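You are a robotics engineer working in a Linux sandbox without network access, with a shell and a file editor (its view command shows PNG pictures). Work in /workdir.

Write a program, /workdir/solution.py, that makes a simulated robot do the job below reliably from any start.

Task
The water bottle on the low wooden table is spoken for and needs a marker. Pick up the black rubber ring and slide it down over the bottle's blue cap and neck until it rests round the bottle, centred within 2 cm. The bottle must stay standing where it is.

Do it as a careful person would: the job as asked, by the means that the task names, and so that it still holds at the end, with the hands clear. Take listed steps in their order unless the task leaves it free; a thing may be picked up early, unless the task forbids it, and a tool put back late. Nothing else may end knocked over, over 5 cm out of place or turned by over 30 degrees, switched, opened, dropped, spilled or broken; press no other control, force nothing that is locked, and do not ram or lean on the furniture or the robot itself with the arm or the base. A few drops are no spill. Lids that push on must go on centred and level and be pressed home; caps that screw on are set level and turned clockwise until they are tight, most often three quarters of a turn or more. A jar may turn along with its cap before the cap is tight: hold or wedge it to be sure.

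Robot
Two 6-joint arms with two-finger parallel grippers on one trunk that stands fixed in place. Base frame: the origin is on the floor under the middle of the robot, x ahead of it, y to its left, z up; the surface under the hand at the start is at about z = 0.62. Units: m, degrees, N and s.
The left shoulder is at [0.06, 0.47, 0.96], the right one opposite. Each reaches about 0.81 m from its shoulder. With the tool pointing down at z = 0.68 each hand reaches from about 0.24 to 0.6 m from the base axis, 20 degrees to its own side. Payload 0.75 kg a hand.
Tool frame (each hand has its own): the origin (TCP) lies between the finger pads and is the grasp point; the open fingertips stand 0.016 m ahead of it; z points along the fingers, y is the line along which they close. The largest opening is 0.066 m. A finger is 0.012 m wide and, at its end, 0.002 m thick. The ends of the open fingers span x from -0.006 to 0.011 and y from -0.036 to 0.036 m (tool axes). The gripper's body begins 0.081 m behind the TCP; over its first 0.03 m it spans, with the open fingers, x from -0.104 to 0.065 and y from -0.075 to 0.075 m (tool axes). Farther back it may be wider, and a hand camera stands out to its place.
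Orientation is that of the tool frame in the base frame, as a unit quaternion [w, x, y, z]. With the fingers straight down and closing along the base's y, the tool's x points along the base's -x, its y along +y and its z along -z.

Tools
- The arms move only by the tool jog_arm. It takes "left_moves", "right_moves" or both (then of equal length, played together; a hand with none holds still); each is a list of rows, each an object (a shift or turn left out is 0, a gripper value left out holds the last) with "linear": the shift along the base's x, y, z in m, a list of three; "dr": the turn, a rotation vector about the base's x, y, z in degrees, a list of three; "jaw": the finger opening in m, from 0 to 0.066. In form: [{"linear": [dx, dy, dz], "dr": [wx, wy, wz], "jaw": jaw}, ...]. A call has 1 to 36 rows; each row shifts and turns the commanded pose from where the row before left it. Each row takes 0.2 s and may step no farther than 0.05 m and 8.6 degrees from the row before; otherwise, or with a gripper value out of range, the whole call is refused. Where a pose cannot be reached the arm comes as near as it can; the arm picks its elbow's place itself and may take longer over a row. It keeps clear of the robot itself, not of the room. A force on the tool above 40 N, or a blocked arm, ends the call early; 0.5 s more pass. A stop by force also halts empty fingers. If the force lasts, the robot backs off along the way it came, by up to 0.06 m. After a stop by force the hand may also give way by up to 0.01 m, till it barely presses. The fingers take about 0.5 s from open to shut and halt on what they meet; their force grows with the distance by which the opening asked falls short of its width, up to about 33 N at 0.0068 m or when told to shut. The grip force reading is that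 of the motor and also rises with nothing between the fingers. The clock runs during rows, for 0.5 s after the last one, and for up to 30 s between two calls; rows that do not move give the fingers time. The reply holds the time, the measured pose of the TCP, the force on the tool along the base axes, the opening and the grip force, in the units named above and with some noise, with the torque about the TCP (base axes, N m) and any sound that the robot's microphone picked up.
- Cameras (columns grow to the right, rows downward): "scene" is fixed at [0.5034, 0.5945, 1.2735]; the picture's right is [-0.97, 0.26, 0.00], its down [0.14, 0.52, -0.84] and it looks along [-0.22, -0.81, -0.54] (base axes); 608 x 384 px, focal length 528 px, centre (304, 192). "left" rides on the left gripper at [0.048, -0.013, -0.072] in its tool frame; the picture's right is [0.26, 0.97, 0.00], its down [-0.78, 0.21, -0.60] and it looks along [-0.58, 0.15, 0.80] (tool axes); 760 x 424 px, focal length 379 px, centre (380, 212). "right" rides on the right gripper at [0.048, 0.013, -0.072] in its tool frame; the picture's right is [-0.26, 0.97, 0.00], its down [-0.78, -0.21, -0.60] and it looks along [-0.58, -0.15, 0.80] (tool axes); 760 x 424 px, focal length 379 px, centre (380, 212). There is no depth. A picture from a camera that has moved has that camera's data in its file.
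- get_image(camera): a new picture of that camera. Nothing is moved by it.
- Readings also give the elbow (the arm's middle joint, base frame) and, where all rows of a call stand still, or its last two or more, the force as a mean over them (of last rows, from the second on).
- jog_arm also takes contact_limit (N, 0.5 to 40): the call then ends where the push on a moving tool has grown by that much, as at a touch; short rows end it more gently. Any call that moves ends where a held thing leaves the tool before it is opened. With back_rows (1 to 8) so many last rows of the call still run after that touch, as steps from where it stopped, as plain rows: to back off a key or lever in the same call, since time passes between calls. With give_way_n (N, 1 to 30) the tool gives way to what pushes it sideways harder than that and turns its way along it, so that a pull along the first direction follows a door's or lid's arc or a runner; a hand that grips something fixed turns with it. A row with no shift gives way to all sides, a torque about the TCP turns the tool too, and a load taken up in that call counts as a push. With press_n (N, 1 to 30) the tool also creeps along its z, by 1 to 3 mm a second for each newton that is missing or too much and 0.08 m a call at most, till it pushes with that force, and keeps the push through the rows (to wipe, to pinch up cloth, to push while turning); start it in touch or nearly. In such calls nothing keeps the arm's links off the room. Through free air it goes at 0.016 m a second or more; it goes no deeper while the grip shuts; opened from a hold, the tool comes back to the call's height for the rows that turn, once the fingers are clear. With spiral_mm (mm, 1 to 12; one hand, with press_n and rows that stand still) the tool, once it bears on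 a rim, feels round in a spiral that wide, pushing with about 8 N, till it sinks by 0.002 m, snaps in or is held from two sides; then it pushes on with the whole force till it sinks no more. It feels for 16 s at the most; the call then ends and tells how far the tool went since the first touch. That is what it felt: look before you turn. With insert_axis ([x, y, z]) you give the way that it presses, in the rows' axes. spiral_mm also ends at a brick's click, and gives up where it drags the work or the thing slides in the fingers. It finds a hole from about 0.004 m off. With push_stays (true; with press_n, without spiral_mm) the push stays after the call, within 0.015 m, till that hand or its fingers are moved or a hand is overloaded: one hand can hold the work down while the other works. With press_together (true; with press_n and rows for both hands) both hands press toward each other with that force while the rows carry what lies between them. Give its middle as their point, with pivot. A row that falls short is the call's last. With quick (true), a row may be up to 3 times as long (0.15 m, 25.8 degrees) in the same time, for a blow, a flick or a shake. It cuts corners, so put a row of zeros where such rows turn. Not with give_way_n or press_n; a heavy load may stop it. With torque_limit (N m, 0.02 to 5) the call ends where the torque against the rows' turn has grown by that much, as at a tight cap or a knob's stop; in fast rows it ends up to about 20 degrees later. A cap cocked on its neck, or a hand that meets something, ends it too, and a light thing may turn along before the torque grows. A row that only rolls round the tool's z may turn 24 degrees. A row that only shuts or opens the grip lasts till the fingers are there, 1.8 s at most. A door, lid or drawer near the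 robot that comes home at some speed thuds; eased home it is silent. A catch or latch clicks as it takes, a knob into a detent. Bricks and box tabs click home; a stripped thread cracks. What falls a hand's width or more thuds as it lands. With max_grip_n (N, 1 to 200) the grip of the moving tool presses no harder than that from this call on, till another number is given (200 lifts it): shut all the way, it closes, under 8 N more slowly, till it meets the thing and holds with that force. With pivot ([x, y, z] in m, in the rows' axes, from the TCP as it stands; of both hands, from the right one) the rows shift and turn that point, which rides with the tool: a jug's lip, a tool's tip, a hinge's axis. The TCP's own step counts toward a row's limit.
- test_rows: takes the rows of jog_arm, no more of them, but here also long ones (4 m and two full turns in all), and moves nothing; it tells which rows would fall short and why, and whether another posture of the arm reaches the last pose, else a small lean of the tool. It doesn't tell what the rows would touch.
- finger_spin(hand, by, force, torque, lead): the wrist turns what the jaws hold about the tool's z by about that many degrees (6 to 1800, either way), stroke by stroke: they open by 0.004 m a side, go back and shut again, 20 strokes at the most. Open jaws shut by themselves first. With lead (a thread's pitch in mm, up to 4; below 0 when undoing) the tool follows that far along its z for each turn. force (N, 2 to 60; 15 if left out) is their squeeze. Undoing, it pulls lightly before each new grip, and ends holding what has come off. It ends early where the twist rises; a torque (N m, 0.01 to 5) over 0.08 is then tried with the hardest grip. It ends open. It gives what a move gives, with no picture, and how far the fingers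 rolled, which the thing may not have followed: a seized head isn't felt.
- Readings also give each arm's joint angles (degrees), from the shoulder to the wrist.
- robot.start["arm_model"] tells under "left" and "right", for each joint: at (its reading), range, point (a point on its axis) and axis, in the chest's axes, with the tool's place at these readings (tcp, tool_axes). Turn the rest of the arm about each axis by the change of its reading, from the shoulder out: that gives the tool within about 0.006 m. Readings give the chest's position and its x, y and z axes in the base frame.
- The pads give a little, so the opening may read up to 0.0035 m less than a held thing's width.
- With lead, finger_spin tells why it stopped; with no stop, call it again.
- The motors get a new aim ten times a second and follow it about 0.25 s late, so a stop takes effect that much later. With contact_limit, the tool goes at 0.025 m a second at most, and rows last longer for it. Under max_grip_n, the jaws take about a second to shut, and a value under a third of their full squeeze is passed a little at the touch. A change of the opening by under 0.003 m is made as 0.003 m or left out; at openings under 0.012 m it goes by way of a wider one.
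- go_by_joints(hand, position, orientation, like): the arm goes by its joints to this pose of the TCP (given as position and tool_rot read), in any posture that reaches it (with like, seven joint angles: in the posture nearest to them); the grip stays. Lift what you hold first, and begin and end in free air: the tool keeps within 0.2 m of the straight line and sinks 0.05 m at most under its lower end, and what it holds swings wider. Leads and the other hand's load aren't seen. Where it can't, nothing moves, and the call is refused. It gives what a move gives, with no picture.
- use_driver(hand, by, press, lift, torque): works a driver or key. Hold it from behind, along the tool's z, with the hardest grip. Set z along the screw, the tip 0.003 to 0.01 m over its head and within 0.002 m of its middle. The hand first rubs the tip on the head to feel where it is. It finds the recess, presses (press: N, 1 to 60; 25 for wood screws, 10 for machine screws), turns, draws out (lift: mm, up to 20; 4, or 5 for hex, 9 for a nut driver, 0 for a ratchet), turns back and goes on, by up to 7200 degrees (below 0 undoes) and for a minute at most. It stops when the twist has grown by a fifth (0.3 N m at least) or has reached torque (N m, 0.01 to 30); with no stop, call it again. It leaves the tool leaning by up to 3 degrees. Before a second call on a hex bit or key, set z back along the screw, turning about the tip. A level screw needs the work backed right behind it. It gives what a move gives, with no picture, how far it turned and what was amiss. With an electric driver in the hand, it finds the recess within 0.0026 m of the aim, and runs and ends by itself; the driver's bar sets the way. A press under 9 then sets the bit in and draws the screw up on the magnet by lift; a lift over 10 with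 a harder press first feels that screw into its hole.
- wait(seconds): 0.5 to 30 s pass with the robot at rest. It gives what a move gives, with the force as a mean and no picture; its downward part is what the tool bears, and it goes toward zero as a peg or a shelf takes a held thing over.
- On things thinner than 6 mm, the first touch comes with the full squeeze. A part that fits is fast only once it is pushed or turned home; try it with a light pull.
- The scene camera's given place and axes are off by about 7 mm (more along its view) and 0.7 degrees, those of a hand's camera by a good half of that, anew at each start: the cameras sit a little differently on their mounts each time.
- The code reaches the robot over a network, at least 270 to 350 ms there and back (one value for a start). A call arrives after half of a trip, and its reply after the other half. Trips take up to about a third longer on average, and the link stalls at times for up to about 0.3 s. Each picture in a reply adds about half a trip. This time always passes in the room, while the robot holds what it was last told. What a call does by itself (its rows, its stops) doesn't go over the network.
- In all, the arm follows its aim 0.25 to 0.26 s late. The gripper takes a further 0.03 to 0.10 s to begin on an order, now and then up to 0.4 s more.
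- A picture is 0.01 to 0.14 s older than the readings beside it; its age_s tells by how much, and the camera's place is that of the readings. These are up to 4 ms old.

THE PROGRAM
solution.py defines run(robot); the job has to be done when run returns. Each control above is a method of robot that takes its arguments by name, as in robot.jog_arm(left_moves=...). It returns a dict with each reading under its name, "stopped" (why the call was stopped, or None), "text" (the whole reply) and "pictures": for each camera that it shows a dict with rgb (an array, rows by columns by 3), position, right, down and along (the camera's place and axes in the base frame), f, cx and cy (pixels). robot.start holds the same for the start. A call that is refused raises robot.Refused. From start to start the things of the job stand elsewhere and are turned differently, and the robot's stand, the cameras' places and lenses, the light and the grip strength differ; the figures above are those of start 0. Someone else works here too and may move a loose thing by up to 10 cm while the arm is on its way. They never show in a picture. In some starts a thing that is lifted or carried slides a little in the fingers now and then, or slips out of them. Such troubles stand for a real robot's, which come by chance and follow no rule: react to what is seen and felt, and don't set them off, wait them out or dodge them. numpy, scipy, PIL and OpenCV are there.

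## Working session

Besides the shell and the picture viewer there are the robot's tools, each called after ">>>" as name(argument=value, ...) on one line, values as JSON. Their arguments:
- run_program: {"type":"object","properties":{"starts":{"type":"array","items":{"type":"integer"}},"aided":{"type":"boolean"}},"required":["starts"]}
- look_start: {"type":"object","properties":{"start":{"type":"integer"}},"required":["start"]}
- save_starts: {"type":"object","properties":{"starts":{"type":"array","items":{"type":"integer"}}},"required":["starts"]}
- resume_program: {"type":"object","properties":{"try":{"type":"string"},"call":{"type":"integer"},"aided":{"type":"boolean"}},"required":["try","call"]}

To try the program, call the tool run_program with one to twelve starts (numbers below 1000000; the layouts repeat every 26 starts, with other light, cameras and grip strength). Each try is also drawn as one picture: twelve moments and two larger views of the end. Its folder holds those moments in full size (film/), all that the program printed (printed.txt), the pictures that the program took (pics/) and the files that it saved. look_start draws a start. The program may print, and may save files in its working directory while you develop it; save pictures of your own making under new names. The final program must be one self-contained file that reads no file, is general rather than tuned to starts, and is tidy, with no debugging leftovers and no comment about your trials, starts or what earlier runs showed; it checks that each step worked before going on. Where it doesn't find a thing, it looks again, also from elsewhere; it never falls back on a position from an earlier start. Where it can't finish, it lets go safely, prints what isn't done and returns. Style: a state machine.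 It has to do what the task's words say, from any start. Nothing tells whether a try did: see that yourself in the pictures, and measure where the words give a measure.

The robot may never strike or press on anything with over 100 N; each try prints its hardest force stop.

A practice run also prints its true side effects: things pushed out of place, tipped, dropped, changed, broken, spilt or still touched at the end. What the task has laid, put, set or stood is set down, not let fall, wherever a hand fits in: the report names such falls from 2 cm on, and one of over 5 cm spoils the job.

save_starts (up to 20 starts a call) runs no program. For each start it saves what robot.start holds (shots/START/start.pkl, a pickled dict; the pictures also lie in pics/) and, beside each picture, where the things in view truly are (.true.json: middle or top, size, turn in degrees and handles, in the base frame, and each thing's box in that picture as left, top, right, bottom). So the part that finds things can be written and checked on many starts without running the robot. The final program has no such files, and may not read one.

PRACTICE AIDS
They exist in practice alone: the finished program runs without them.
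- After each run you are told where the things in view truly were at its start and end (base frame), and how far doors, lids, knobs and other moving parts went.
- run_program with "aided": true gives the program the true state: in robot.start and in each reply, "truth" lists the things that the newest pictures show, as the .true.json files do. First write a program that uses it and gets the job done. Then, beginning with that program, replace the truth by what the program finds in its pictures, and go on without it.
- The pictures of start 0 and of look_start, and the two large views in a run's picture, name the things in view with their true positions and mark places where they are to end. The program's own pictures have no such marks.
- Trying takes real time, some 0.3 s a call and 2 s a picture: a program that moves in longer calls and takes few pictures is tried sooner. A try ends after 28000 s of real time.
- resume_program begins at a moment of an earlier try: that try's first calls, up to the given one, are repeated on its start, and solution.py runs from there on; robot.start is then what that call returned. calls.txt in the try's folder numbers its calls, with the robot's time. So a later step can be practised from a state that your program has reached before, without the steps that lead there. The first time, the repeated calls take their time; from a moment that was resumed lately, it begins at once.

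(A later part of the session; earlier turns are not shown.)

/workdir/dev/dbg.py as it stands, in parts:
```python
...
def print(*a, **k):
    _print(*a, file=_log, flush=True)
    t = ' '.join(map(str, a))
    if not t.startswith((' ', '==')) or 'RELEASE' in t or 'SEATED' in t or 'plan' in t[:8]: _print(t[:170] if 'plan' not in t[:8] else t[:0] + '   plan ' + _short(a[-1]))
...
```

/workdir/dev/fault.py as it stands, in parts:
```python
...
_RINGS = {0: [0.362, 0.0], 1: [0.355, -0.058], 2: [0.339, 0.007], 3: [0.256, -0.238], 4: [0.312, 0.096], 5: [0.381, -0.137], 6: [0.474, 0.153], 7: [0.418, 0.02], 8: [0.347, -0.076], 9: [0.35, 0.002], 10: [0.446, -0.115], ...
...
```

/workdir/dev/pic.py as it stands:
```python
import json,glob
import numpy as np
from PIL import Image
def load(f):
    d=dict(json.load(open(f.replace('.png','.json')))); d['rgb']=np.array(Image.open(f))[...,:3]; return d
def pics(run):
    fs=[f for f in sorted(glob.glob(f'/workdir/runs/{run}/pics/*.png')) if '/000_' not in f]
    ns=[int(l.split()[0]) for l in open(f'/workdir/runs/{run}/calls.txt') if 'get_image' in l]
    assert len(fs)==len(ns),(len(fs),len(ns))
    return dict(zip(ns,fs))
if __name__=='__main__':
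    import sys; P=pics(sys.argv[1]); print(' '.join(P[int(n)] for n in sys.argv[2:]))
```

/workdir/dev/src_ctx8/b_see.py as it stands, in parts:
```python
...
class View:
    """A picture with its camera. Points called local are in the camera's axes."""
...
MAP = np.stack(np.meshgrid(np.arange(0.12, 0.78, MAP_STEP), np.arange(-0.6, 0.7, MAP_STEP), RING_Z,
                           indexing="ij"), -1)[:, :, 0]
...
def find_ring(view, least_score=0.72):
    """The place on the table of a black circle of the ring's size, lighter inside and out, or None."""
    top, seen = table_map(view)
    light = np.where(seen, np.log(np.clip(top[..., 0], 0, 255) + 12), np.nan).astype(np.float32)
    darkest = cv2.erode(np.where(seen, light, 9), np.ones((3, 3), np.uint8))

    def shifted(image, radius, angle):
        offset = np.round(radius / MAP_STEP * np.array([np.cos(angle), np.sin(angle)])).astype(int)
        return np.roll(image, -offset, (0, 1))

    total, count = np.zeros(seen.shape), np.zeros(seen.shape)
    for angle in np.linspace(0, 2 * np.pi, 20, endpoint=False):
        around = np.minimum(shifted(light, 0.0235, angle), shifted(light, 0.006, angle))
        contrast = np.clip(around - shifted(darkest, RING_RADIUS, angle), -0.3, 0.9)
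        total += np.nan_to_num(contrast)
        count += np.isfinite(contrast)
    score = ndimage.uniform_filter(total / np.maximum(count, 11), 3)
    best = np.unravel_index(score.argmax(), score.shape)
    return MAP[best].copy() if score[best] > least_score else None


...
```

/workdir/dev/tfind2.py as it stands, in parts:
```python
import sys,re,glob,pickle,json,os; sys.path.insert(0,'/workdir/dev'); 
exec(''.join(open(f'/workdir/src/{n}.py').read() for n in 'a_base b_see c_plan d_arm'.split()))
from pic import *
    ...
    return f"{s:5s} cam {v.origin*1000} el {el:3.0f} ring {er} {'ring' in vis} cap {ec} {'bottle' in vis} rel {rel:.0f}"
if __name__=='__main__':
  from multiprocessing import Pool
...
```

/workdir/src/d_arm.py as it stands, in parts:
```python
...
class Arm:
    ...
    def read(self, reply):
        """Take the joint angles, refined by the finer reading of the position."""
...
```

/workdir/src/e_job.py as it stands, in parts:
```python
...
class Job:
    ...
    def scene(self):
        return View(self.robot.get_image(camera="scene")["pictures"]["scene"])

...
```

View /workdir/runs/058_start2018/film.png

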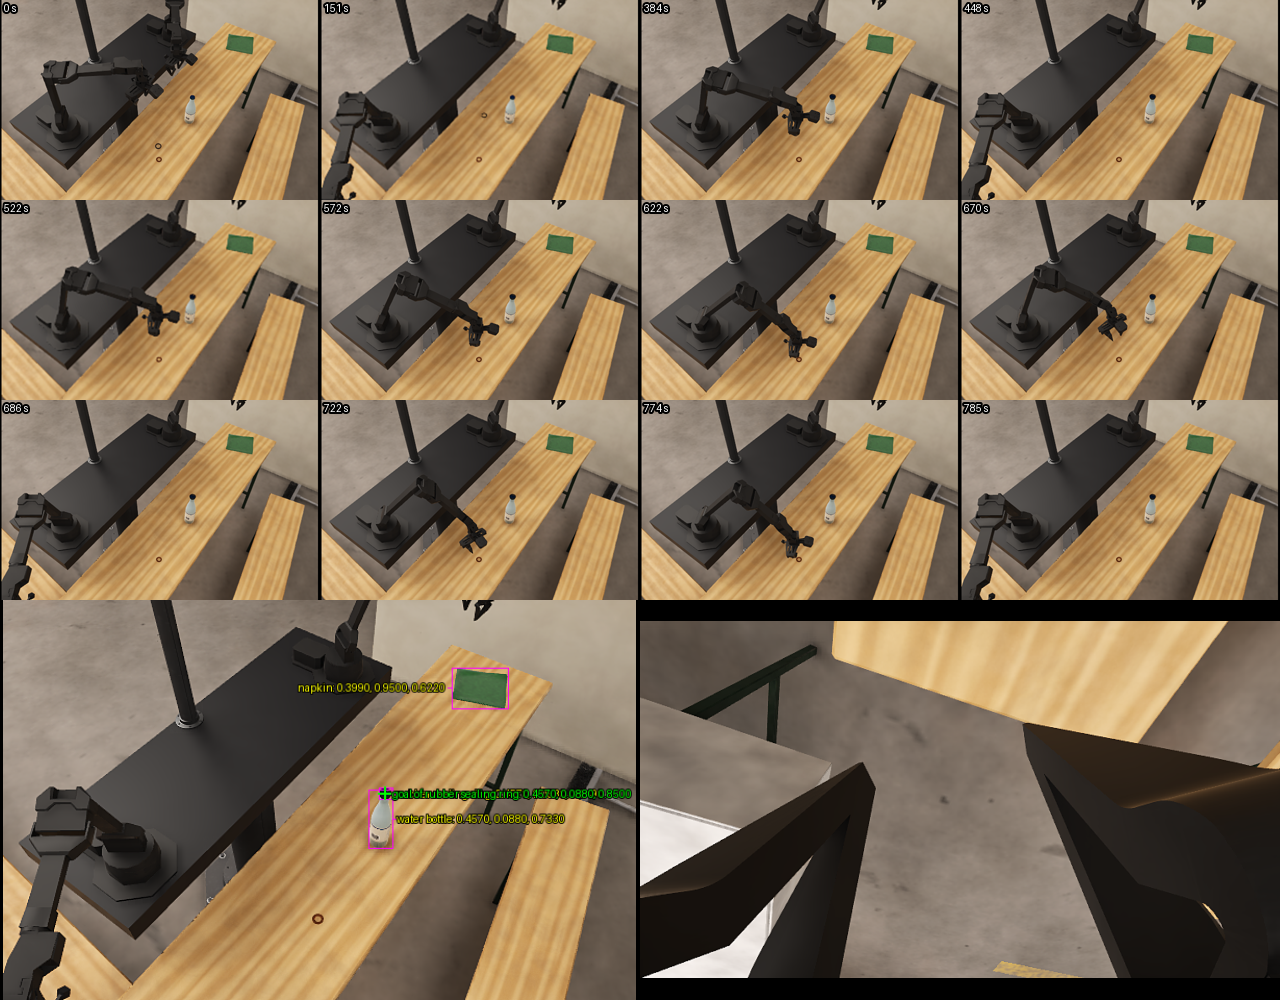

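```bash
cd /workdir && cat dev/tfind2.py; ls shots | wc -l; cat > dev/twash.py <<'E'
import sys,glob,json,re; sys.path[:0]=['/workdir/dev']
import numpy as np
from pic import load
src=''.join(open(f'/workdir/src/{n}.py').read() for n in 'a_base b_see'.split())
src=src.replace("    best = np.unravel_index(score.argmax(), score.shape)\n","    global SC, TOP; SC, TOP = score, top\n    best = np.unravel_index(score.argmax(), score.shape)\n")
exec(src)
np.set_printoptions(precision=2,suppress=True)
def feats(f):
    v=View(load(f)); find_ring(v); S=SC.copy(); out=[]
    for k in range(2):
        b=np.unravel_index(S.argmax(),S.shape); d=np.linalg.norm(MAP-MAP[b],axis=-1)
        if S[b]<0.4: break
        wall=TOP[(d>0.011)&(d<0.019)]; wall=wall[np.argsort(wall.sum(1))[:len(wall)//3]].mean(0)
        around=np.median(TOP[(d>0.024)&(d<0.03)],0)
        out.append((round(float(S[b]),2),MAP[b][:2],wall,around)); S[d<0.03]=-1
    return out
if __name__=='__main__':
    from multiprocessing import Pool
    fs=sorted(glob.glob('/workdir/shots/*/pics/*scene.png'))+sorted(glob.glob('/workdir/runs/04[178]_*/pics/000_scene.png'))+sorted(glob.glob('/workdir/runs/058_*/pics/000_scene.png'))
    for f,o in zip(fs,Pool(6).map(feats,fs)):
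        print(f.split('/')[3],' | '.join(f'{s} {p} w{w.round()} rel{w/a}' for s,p,w,a in o))
E
python3 dev/twash.py > dev/twash.txt; wc -l dev/twash.txt; grep '|' dev/twash.txt | sed -e 's/  */ /g' | cut -c1-200 | head -70
```

```text
import sys,re,glob,pickle,json,os; sys.path.insert(0,'/workdir/dev'); 
exec(''.join(open(f'/workdir/src/{n}.py').read() for n in 'a_base b_see c_plan d_arm'.split()))
from pic import *
np.set_printoptions(precision=0,suppress=True,linewidth=200,floatmode='fixed',sign=' ')
def truth(s):
    T={}
    for d in (s,str(int(s)%26)):
      for c in ('scene','left','right'):
        for t in json.load(open(f'shots/{d}/pics/000_{c}.true.json'))['things']:
            for k in ('ring','bottle'):
                if k in t['name']: T.setdefault(k,np.array(t['centre']))
    return T
def one(s):
    v=View(load(f'shots/{s}/pics/000_scene.png')); T=truth(s); r=find_ring(v); c=find_cap(v)
    vis=[t['name'].split()[-1] for t in json.load(open(f'shots/{s}/pics/000_scene.true.json'))['things']]
    el=np.degrees(np.arcsin(unit(v.origin-np.r_[T['bottle'][:2],CAP_Z])[2])) if 'bottle' in T else 0
    er=None if r is None or 'ring' not in T else (r-T['ring'])[:2]*1000; ec=None if c is None or 'bottle' not in T else (c-T['bottle'])[:2]*1000
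    rel=np.linalg.norm(ec-er) if er is not None and ec is not None else -1
    return f"{s:5s} cam {v.origin*1000} el {el:3.0f} ring {er} {'ring' in vis} cap {ec} {'bottle' in vis} rel {rel:.0f}"
if __name__=='__main__':
  from multiprocessing import Pool
  with Pool(6) as p:
    for o in p.map(one,sorted(os.listdir('shots'),key=int)): print(o)
87
135 dev/twash.txt
0 0.9 [ 0.35 -0. ] w[ 9. -1. -5.] rel[ 0.05 -0.01 -0.06] | 0.47 [ 0.32 -0.59] w[ 6. 2. -5.] rel[ 0.04 0.01 -0.04]
1 0.9 [ 0.36 -0.05] w[20. 10. 0.] rel[0.11 0.07 0. ] | 0.43 [ 0.13 -0.5 ] w[10. 8. 4.] rel[0.09 0.07 0.04]
10 0.9 [ 0.43 -0.12] w[25. 13. 1.] rel[0.14 0.09 0.01] | 0.53 [ 0.54 -0.19] w[ 9. 25. 40.] rel[0.06 0.16 0.33]
1000 0.9 [0.4 0.09] w[29. 13. -0.] rel[ 0.15 0.08 -0. ] | 0.49 [0.57 0.07] w[ 7. 19. 31.] rel[0.08 0.18 0.26]
1002 0.9 [ 0.29 -0.03] w[18. 9. -2.] rel[ 0.13 0.08 -0.03] | 0.41 [0.47 0.18] w[69. 64. 59.] rel[0.38 0.41 0.45]
1005 0.9 [ 0.4 -0.14] w[22. 7. -4.] rel[ 0.12 0.05 -0.04] | 0.75 [ 0.5 -0.25] w[75. 31. 2.] rel[0.36 0.18 0.02]
1006 0.9 [0.38 0.02] w[21. 8. -1.] rel[ 0.11 0.06 -0.01] | 0.62 [0.53 0.21] w[34. 34. 39.] rel[0.19 0.21 0.27]
1007 0.9 [ 0.44 -0.02] w[14. 7. -3.] rel[ 0.08 0.05 -0.03] | 0.44 [0.17 0.21] w[11. 26. 39.] rel[0.1 0.26 0.51]
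1009 0.9 [ 0.39 -0.03] w[21. 9. 1.] rel[0.12 0.07 0.02] | 0.45 [ 0.42 -0.11] w[73. 68. 76.] rel[0.33 0.35 0.42]
1011 0.9 [0.36 0.07] w[ 3. -7. -9.] rel[ 0.02 -0.04 -0.1 ] | 0.55 [0.27 0.34] w[33. 37. 42.] rel[0.17 0.21 0.28]
1012 0.9 [ 0.36 -0.07] w[10. 2. -2.] rel[ 0.06 0.02 -0.03] | 0.54 [0.36 0.42] w[22. 23. 30.] rel[0.14 0.14 0.19]
1013 0.9 [ 0.57 -0.14] w[50. 26. 2.] rel[0.22 0.14 0.01] | 0.42 [ 0.46 -0.24] w[134. 72. 29.] rel[0.59 0.36 0.2 ]
1015 0.9 [ 0.36 -0.05] w[21. 9. -0.] rel[ 0.14 0.08 -0. ] | 0.48 [0.51 0.11] w[50. 47. 53.] rel[0.3 0.32 0.4 ]
1017 0.9 [ 0.26 -0.23] w[20. 2. -7.] rel[ 0.1 0.02 -0.07] | 0.44 [ 0.22 -0.41] w[19. 15. 6.] rel[0.13 0.11 0.05]
1018 0.9 [0.32 0.11] w[17. 10. 1.] rel[0.13 0.09 0.01] | 0.45 [ 0.42 -0.06] w[87. 47. 18.] rel[0.57 0.37 0.21]
1020 0.9 [0.49 0.15] w[23. 10. -0.] rel[ 0.13 0.07 -0. ] | 0.52 [0.36 0.2 ] w[43. 41. 51.] rel[0.27 0.25 0.32]
1021 0.9 [0.41 0.02] w[40. 21. 3.] rel[0.18 0.12 0.02] | 0.42 [ 0.15 -0.54] w[-1. -0. -0.] rel[-0.05 -0.03 -0.03]
1023 0.9 [0.35 0.01] w[27. 12. 0.] rel[0.15 0.08 0. ] | 0.51 [0.36 0.24] w[63. 60. 66.] rel[0.31 0.32 0.4 ]
1024 0.9 [ 0.43 -0.11] w[14. 3. -3.] rel[ 0.08 0.02 -0.03] | 0.57 [0.45 0.14] w[35. 32. 33.] rel[0.19 0.2 0.26]
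1027 0.9 [ 0.47 -0.15] w[ -1. -10. -11.] rel[-0. -0.06 -0.09] | 0.77 [ 0.24 -0.22] w[47. 5. -6.] rel[ 0.25 0.03 -0.07]
1028 0.9 [ 0.31 -0.05] w[19. 11. 2.] rel[0.13 0.1 0.02] | 0.43 [0.51 0.11] w[-1. -1. -1.] rel[-0.01 -0.01 -0.01]
1030 0.9 [ 0.41 -0.16] w[25. 15. 3.] rel[0.15 0.11 0.04] | 0.44 [0.75 0.34] w[-1. -1. -1.] rel[-0.03 -0.02 -0.03]
1032 0.9 [0.38 0.01] w[ 9. 1. -2.] rel[ 0.05 0.01 -0.02] | 0.57 [0.55 0.2 ] w[-2. -1. -1.] rel[-0.03 -0.03 -0.02]
1034 0.9 [0.27 0. ] w[10. 1. -3.] rel[ 0.05 0.01 -0.03] | 0.49 [0.51 0.1 ] w[69. 59. 47.] rel[0.39 0.42 0.49]
1035 0.9 [ 0.38 -0.02] w[28. 17. 6.] rel[0.15 0.12 0.07] | 0.41 [ 0.42 -0.11] w[100. 101. 106.] rel[0.46 0.49 0.56]
1037 0.9 [0.37 0.07] w[ -1. -10. -10.] rel[-0. -0.06 -0.1 ] | 0.59 [0.12 0.01] w[9. 3. 0.] rel[0.05 0.02 0. ]
1039 0.9 [ 0.57 -0.14] w[43. 18. -4.] rel[ 0.19 0.1 -0.03] | 0.6 [ 0.47 -0.24] w[100. 48. 10.] rel[0.43 0.25 0.08]
1040 0.9 [ 0.37 -0.02] w[33. 18. 3.] rel[0.17 0.12 0.04] | 0.44 [ 0.74 -0.16] w[16. 31. 46.] rel[0.1 0.18 0.31]
1041 0.9 [ 0.36 -0.05] w[ 4. -2. -4.] rel[ 0.02 -0.01 -0.04] | 0.68 [ 0.45 -0.29] w[92. 37. 7.] rel[0.45 0.22 0.07]
1042 0.9 [0.33 0.01] w[30. 17. 6.] rel[0.14 0.09 0.05] | 0.57 [ 0.34 -0.14] w[40. 44. 63.] rel[0.19 0.22 0.33]
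1043 0.9 [ 0.26 -0.23] w[24. 11. 0.] rel[0.18 0.1 0. ] | 0.43 [ 0.12 -0.37] w[15. 16. 14.] rel[0.16 0.18 0.16]
1045 0.9 [ 0.38 -0.15] w[25. 9. 0.] rel[0.15 0.07 0. ] | 0.43 [ 0.16 -0.38] w[17. 15. 8.] rel[0.16 0.16 0.09]
1046 0.9 [0.48 0.17] w[ -5. -14. -13.] rel[-0.02 -0.09 -0.12] | 0.6 [ 0.46 -0.11] w[103. 44. 6.] rel[0.47 0.25 0.05]
1047 0.9 [0.41 0. ] w[11. 3. -3.] rel[ 0.06 0.02 -0.03] | 0.57 [ 0.14 -0.02] w[12. 29. 43.] rel[0.1 0.21 0.34]
1050 0.9 [ 0.45 -0.1 ] w[26. 11. -1.] rel[ 0.13 0.07 -0.01] | 0.47 [ 0.51 -0.17] w[-1. -0. -0.] rel[-0.03 -0.02 -0.02]
1052 0.9 [0.39 0.09] w[28. 16. 2.] rel[0.15 0.1 0.02] | 0.67 [0.13 0.27] w[ 5. 20. 30.] rel[0.04 0.18 0.36]
1053 0.9 [ 0.46 -0.15] w[23. 5. -6.] rel[ 0.12 0.03 -0.05] | 0.7 [ 0.23 -0.23] w[54. 19. -1.] rel[ 0.36 0.16 -0.02]
1054 0.9 [ 0.31 -0.03] w[19. 10. 0.] rel[0.12 0.08 0. ] | 0.52 [0.48 0.17] w[66. 68. 70.] rel[0.37 0.4 0.45]
1055 0.9 [ 0.49 -0.05] w[43. 20. -0.] rel[ 0.21 0.12 -0. ] | 0.52 [ 0.41 -0.13] w[96. 46. 13.] rel[0.52 0.31 0.14]
1056 0.9 [ 0.41 -0.16] w[25. 12. -0.] rel[ 0.15 0.09 -0. ] | 0.66 [ 0.46 -0.23] w[80. 37. 9.] rel[0.42 0.24 0.09]
1057 0.9 [ 0.41 -0.16] w[16. 8. 1.] rel[0.09 0.05 0.01] | 0.54 [ 0.51 -0.26] w[125. 66. 26.] rel[0.6 0.36 0.2 ]
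1058 0.9 [0.39 0. ] w[24. 2. -9.] rel[ 0.12 0.01 -0.09] | 0.53 [0.32 0.27] w[ 5. 17. 32.] rel[0.03 0.12 0.31]
1059 0.9 [ 0.44 -0.01] w[11. 2. -3.] rel[ 0.06 0.01 -0.03] | 0.67 [ 0.41 -0.26] w[90. 37. 8.] rel[0.46 0.24 0.07]
11 0.9 [ 0.35 -0.01] w[43. 23. 5.] rel[0.2 0.13 0.05] | 0.4 [0.65 0.64] w[-1. -1. -1.] rel[-0.05 -0.04 -0.07]
12 0.9 [0.41 0.07] w[31. 16. 1.] rel[0.15 0.09 0.01] | 0.47 [ 0.47 -0.23] w[116. 56. 16.] rel[0.55 0.32 0.15]
14 0.9 [ 0.29 -0.03] w[24. 12. 1.] rel[0.14 0.09 0.01] | 0.49 [0.48 0.13] w[4. 5. 9.] rel[0.02 0.04 0.11]
15 0.9 [ 0.5 -0.05] w[35. 18. -1.] rel[ 0.15 0.09 -0.01] | 0.41 [ 0.42 -0.13] w[135. 68. 25.] rel[0.65 0.42 0.24]
16 0.9 [ 0.39 -0.17] w[32. 15. 2.] rel[0.2 0.13 0.02] | 0.53 [ 0.45 -0.23] w[85. 40. 11.] rel[0.46 0.27 0.11]
18 0.9 [0.37 0.01] w[11. -7. -9.] rel[ 0.06 -0.05 -0.1 ] | 0.58 [0.51 0.2 ] w[47. 47. 53.] rel[0.26 0.31 0.44]
2 0.9 [0.35 0. ] w[ 15. -3. -10.] rel[ 0.07 -0.01 -0.08] | 0.58 [0.14 0.08] w[18. 34. 53.] rel[0.1 0.22 0.37]
21 0.9 [ 0.4 -0.05] w[17. 7. -1.] rel[ 0.1 0.05 -0.01] | 0.61 [0.56 0.13] w[97. 48. 12.] rel[0.47 0.27 0.09]
22 0.9 [0.36 0.05] w[22. 12. -0.] rel[ 0.1 0.06 -0. ] | 0.6 [0.43 0.3 ] w[119. 64. 18.] rel[0.5 0.32 0.14]
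23 0.9 [0.37 0.1 ] w[28. 13. -1.] rel[ 0.13 0.07 -0.01] | 0.63 [ 0.12 -0.38] w[14. 7. -2.] rel[ 0.09 0.05 -0.02]
25 0.9 [ 0.56 -0.13] w[29. 8. -4.] rel[ 0.12 0.04 -0.03] | 0.56 [ 0.45 -0.24] w[128. 56. 11.] rel[0.54 0.29 0.09]
4 0.9 [0.3 0.09] w[26. 11. -1.] rel[ 0.17 0.1 -0.01] | 0.45 [0.2 0.17] w[57. 55. 55.] rel[0.37 0.37 0.43]
5 0.9 [ 0.38 -0.14] w[30. 10. -3.] rel[ 0.17 0.08 -0.03] | 0.68 [ 0.51 -0.25] w[85. 36. 4.] rel[0.41 0.21 0.04]
7 0.9 [0.43 0.03] w[20. 9. 0.] rel[0.11 0.06 0. ] | 0.61 [0.14 0. ] w[16. 31. 45.] rel[0.16 0.28 0.41]
75 0.9 [0.36 0.07] w[17. 5. -3.] rel[ 0.09 0.04 -0.03] | 0.54 [0.27 0.34] w[35. 38. 50.] rel[0.2 0.23 0.34]
9 0.9 [ 0.36 -0.01] w[16. -4. -9.] rel[ 0.08 -0.02 -0.1 ] | 0.52 [0.44 0.22] w[47. 50. 59.] rel[0.27 0.29 0.38]
041_start37 0.9 [ 0.35 -0. ] w[14. 4. -1.] rel[ 0.08 0.03 -0.01] | 0.45 [0.4 0.45] w[67. 57. 50.] rel[0.42 0.36 0.36]
041_start39 0.9 [ 0.48 -0.16] w[33. 16. -0.] rel[ 0.17 0.1 -0. ] | 0.53 [ 0.25 -0.24] w[76. 33. 4.] rel[0.44 0.24 0.05]
041_start41 0.9 [ 0.51 -0.06] w[23. 6. -5.] rel[ 0.11 0.04 -0.05] | 0.61 [ 0.42 -0.14] w[97. 40. 7.] rel[0.49 0.27 0.07]
041_start42 0.9 [ 0.42 -0.18] w[12. 3. -2.] rel[ 0.07 0.02 -0.02] | 0.54 [ 0.12 -0.46] w[6. 4. 1.] rel[0.08 0.09 0.05]
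041_start43 0.9 [ 0.4 -0.14] w[ 4. -1. -4.] rel[ 0.02 -0.01 -0.05] | 0.54 [ 0.54 -0.15] w[11. 22. 29.] rel[0.07 0.14 0.28]
041_start44 0.9 [0.39 0. ] w[12. 4. 1.] rel[0.07 0.03 0.01] | 0.68 [0.56 0.21] w[23. 29. 42.] rel[0.14 0.17 0.26]
041_start45 0.9 [0.44 0. ] w[ 8. -0. -5.] rel[ 0.06 -0. -0.06] | 0.66 [0.37 0.11] w[11. 13. 21.] rel[0.12 0.15 0.29]
041_start47 0.9 [ 0.37 -0.02] w[32. 17. 3.] rel[0.15 0.11 0.03] | 0.46 [ 0.47 -0.15] w[64. 60. 59.] rel[0.33 0.35 0.41]
041_start49 0.9 [0.37 0.06] w[29. 10. -3.] rel[ 0.16 0.07 -0.03] | 0.4 [0.25 0.33] w[50. 53. 61.] rel[0.26 0.31 0.42]
047_start1012 0.9 [ 0.36 -0.07] w[10. 2. -2.] rel[ 0.06 0.02 -0.03] | 0.54 [0.36 0.42] w[22. 23. 30.] rel[0.14 0.14 0.19]
047_start1018 0.9 [0.32 0.11] w[17. 10. 1.] rel[0.13 0.09 0.01] | 0.45 [ 0.42 -0.06] w[87. 47. 18.] rel[0.57 0.37 0.21]
```

```bash
cd /workdir && cat > dev/twash2.py <<'E'
import sys,glob,json,re,os; sys.path[:0]=['/workdir/dev']
import numpy as np
from pic import load,pics
src=''.join(open(f'/workdir/src/{n}.py').read() for n in 'a_base b_see'.split())
src=src.replace("    best = np.unravel_index(score.argmax(), score.shape)\n","    global SC, TOP; SC, TOP = score, top\n    best = np.unravel_index(score.argmax(), score.shape)\n")
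src=re.sub(r"-0\.3, [\d.]+\)","-0.3, CLIP)",src)
exec(src)
exec(open('/workdir/dev/fault.py').read().split('\n')[2])
np.set_printoptions(precision=2,suppress=True)
def feats(a):
    global CLIP
    f,ring=a; v=View(load(f)); out=[]
    for CLIP in (0.9,1.2,1.5):
        find_ring(v); d=np.linalg.norm(MAP[...,:2]-ring,axis=-1)
        o=np.where(d>0.045,SC,-1); b=np.unravel_index(o.argmax(),o.shape)
        out+=[SC[d<0.045].max(),o.max()]
    return out+list(MAP[b][:2])
if __name__=='__main__':
    from multiprocessing import Pool
    fs=[(f,_RINGS[int(f.split('/')[3])%26]) for f in sorted(glob.glob('/workdir/shots/*/pics/*scene.png'))]
    for d in sorted(glob.glob('/workdir/runs/04[178]_*')+glob.glob('/workdir/runs/058_*')):
        r=_RINGS[int(d.split('start')[1])%26]; fs.append((d+'/pics/000_scene.png',r))
    hs=[]
    for d in sorted(glob.glob('/workdir/runs/0[45]*/log.txt')):
        run=d.split('/')[3]; L=open(d).read()
        try: P=pics(run)
        except Exception: continue
        for m in re.finditer(r'== search [^\n]*\n(?:   [^\n]*\n)*== choose #(\d+) [^\n]*ring\[([-\d.]+), ([-\d.]+), 0\.62',L):
            if int(m[1]) in P: hs.append((P[int(m[1])],[float(m[2]),float(m[3])]))
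    for name,F in (('scene',fs),('hand',hs)):
        R=np.array(Pool(6).map(feats,F)); print(name,len(F))
        for k,c in enumerate((0.9,1.2,1.5)):
            print(' clip',c,'ring low',np.sort(R[:,2*k])[:16],'\n          other high',np.sort(R[:,2*k+1])[-10:])
        for i in np.argsort(R[:,4])[:12]: print('   low',F[i][0][9:],R[i])
        for i in np.argsort(-R[:,5])[:6]: print('   high',F[i][0][9:],R[i])
E
python3 dev/twash2.py
```

```text
scene 135
 clip 0.9 ring low [0.57 0.57 0.87 0.89 0.9  0.9  0.9  0.9  0.9  0.9  0.9  0.9  0.9  0.9
 0.9  0.9 ] 
          other high [0.67 0.68 0.68 0.68 0.7  0.75 0.75 0.77 0.83 0.83]
 clip 1.2 ring low [0.71 0.71 0.92 1.05 1.17 1.18 1.18 1.19 1.19 1.19 1.19 1.2  1.2  1.2
 1.2  1.2 ] 
          other high [0.78 0.79 0.8  0.81 0.82 0.82 0.85 0.96 1.07 1.07]
 clip 1.5 ring low [0.8  0.8  0.92 1.05 1.28 1.31 1.33 1.35 1.35 1.35 1.35 1.35 1.35 1.36
 1.36 1.37] 
          other high [0.91 0.91 0.91 0.92 0.92 0.97 1.   1.06 1.3  1.3 ]
   low shots/1036/pics/000_scene.png [ 0.57  0.36  0.71  0.42  0.8   0.46  0.48 -0.03]
   low runs/047_start1036/pics/000_scene.png [ 0.57  0.36  0.71  0.42  0.8   0.46  0.48 -0.03]
   low runs/048_start2005/pics/000_scene.png [ 0.87  0.35  0.92  0.4   0.92  0.41  0.22 -0.52]
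   low shots/1016/pics/000_scene.png [ 0.89  0.29  1.05  0.32  1.05  0.34  0.35 -0.07]
   low shots/1043/pics/000_scene.png [ 0.9   0.43  1.17  0.56  1.28  0.69  0.12 -0.37]
   low shots/1013/pics/000_scene.png [0.9  0.42 1.18 0.46 1.31 0.48 0.26 0.18]
   low shots/1029/pics/000_scene.png [0.9  0.37 1.18 0.45 1.33 0.53 0.2  0.34]
   low shots/1048/pics/000_scene.png [0.9  0.29 1.19 0.32 1.35 0.33 0.68 0.37]
   low runs/058_start2023/pics/000_scene.png [ 0.9   0.31  1.2   0.35  1.35  0.38  0.43 -0.12]
   low shots/11/pics/000_scene.png [0.9  0.4  1.19 0.53 1.35 0.63 0.65 0.64]
   low runs/058_start2018/pics/000_scene.png [ 0.9   0.75  1.2   0.82  1.35  0.82  0.46 -0.24]
   low runs/047_start1008/pics/000_scene.png [0.9  0.38 1.2  0.42 1.35 0.42 0.48 0.14]
   high shots/1038/pics/000_scene.png [ 0.9   0.83  1.2   1.07  1.5   1.3   0.39 -0.05]
   high runs/047_start1038/pics/000_scene.png [ 0.9   0.83  1.2   1.07  1.5   1.3   0.39 -0.05]
   high shots/1027/pics/000_scene.png [ 0.9   0.77  1.2   0.96  1.5   1.06  0.24 -0.22]
   high runs/041_start44/pics/000_scene.png [0.9  0.68 1.2  0.85 1.5  1.   0.56 0.21]
   high runs/048_start2008/pics/000_scene.png [0.9  0.61 1.2  0.8  1.5  0.97 0.35 0.22]
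   high shots/23/pics/000_scene.png [ 0.9   0.63  1.2   0.79  1.5   0.92  0.12 -0.38]
hand 23
 clip 0.9 ring low [0.   0.   0.   0.   0.02 0.24 0.25 0.26 0.27 0.34 0.34 0.42 0.52 0.9
 0.9  0.9 ] 
          other high [0.49 0.5  0.52 0.52 0.56 0.62 0.64 0.64 0.69 0.88]
 clip 1.2 ring low [0.   0.   0.   0.   0.02 0.27 0.28 0.29 0.29 0.42 0.45 0.54 0.69 1.11
 1.15 1.2 ] 
          other high [0.59 0.59 0.6  0.6  0.62 0.79 0.79 0.82 0.85 1.15]
 clip 1.5 ring low [0.   0.   0.   0.   0.02 0.27 0.29 0.31 0.31 0.49 0.54 0.63 0.86 1.11
 1.18 1.43] 
          other high [0.65 0.66 0.68 0.68 0.68 0.91 0.94 0.97 0.98 1.35]
   low runs/045_start58/pics/074_left.png [0.   0.45 0.   0.58 0.   0.68 0.64 0.21]
   low runs/058_start2018/pics/082_left.png [0.   0.42 0.   0.53 0.   0.6  0.62 0.11]
   low runs/045_start58/pics/100_right.png [0.   0.3  0.   0.35 0.   0.36 0.74 0.17]
   low runs/045_start58/pics/037_right.png [0.   0.31 0.   0.36 0.   0.37 0.75 0.17]
   low runs/045_start58/pics/007_left.png [ 0.02  0.47  0.02  0.6   0.02  0.68  0.62 -0.6 ]
   low runs/045_start58/pics/019_left.png [0.24 0.39 0.27 0.48 0.27 0.57 0.65 0.38]
   low runs/045_start58/pics/097_right.png [0.25 0.52 0.28 0.53 0.29 0.56 0.6  0.07]
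   low runs/045_start58/pics/033_right.png [ 0.27  0.56  0.29  0.59  0.31  0.6   0.45 -0.12]
   low runs/045_start58/pics/085_left.png [0.26 0.4  0.29 0.5  0.31 0.59 0.65 0.38]
   low runs/045_start58/pics/011_left.png [0.34 0.28 0.42 0.29 0.49 0.29 0.61 0.65]
   low runs/045_start58/pics/081_left.png [ 0.34  0.49  0.45  0.59  0.54  0.66  0.77 -0.46]
   low runs/045_start58/pics/077_left.png [0.42 0.28 0.54 0.3  0.63 0.31 0.15 0.13]
   high runs/058_start2022/pics/090_left.png [0.9  0.88 1.2  1.15 1.43 1.35 0.51 0.19]
   high runs/045_start58/pics/093_right.png [0.9  0.69 1.2  0.85 1.5  0.98 0.41 0.21]
   high runs/045_start58/pics/025_right.png [0.9  0.64 1.2  0.82 1.5  0.97 0.41 0.19]
   high runs/045_start58/pics/090_right.png [0.9  0.62 1.2  0.79 1.5  0.94 0.41 0.19]
   high runs/045_start58/pics/029_right.png [0.9  0.64 1.2  0.79 1.5  0.91 0.41 0.21]
   high runs/045_start58/pics/015_left.png [ 0.52  0.5   0.69  0.6   0.86  0.68  0.77 -0.46]
```

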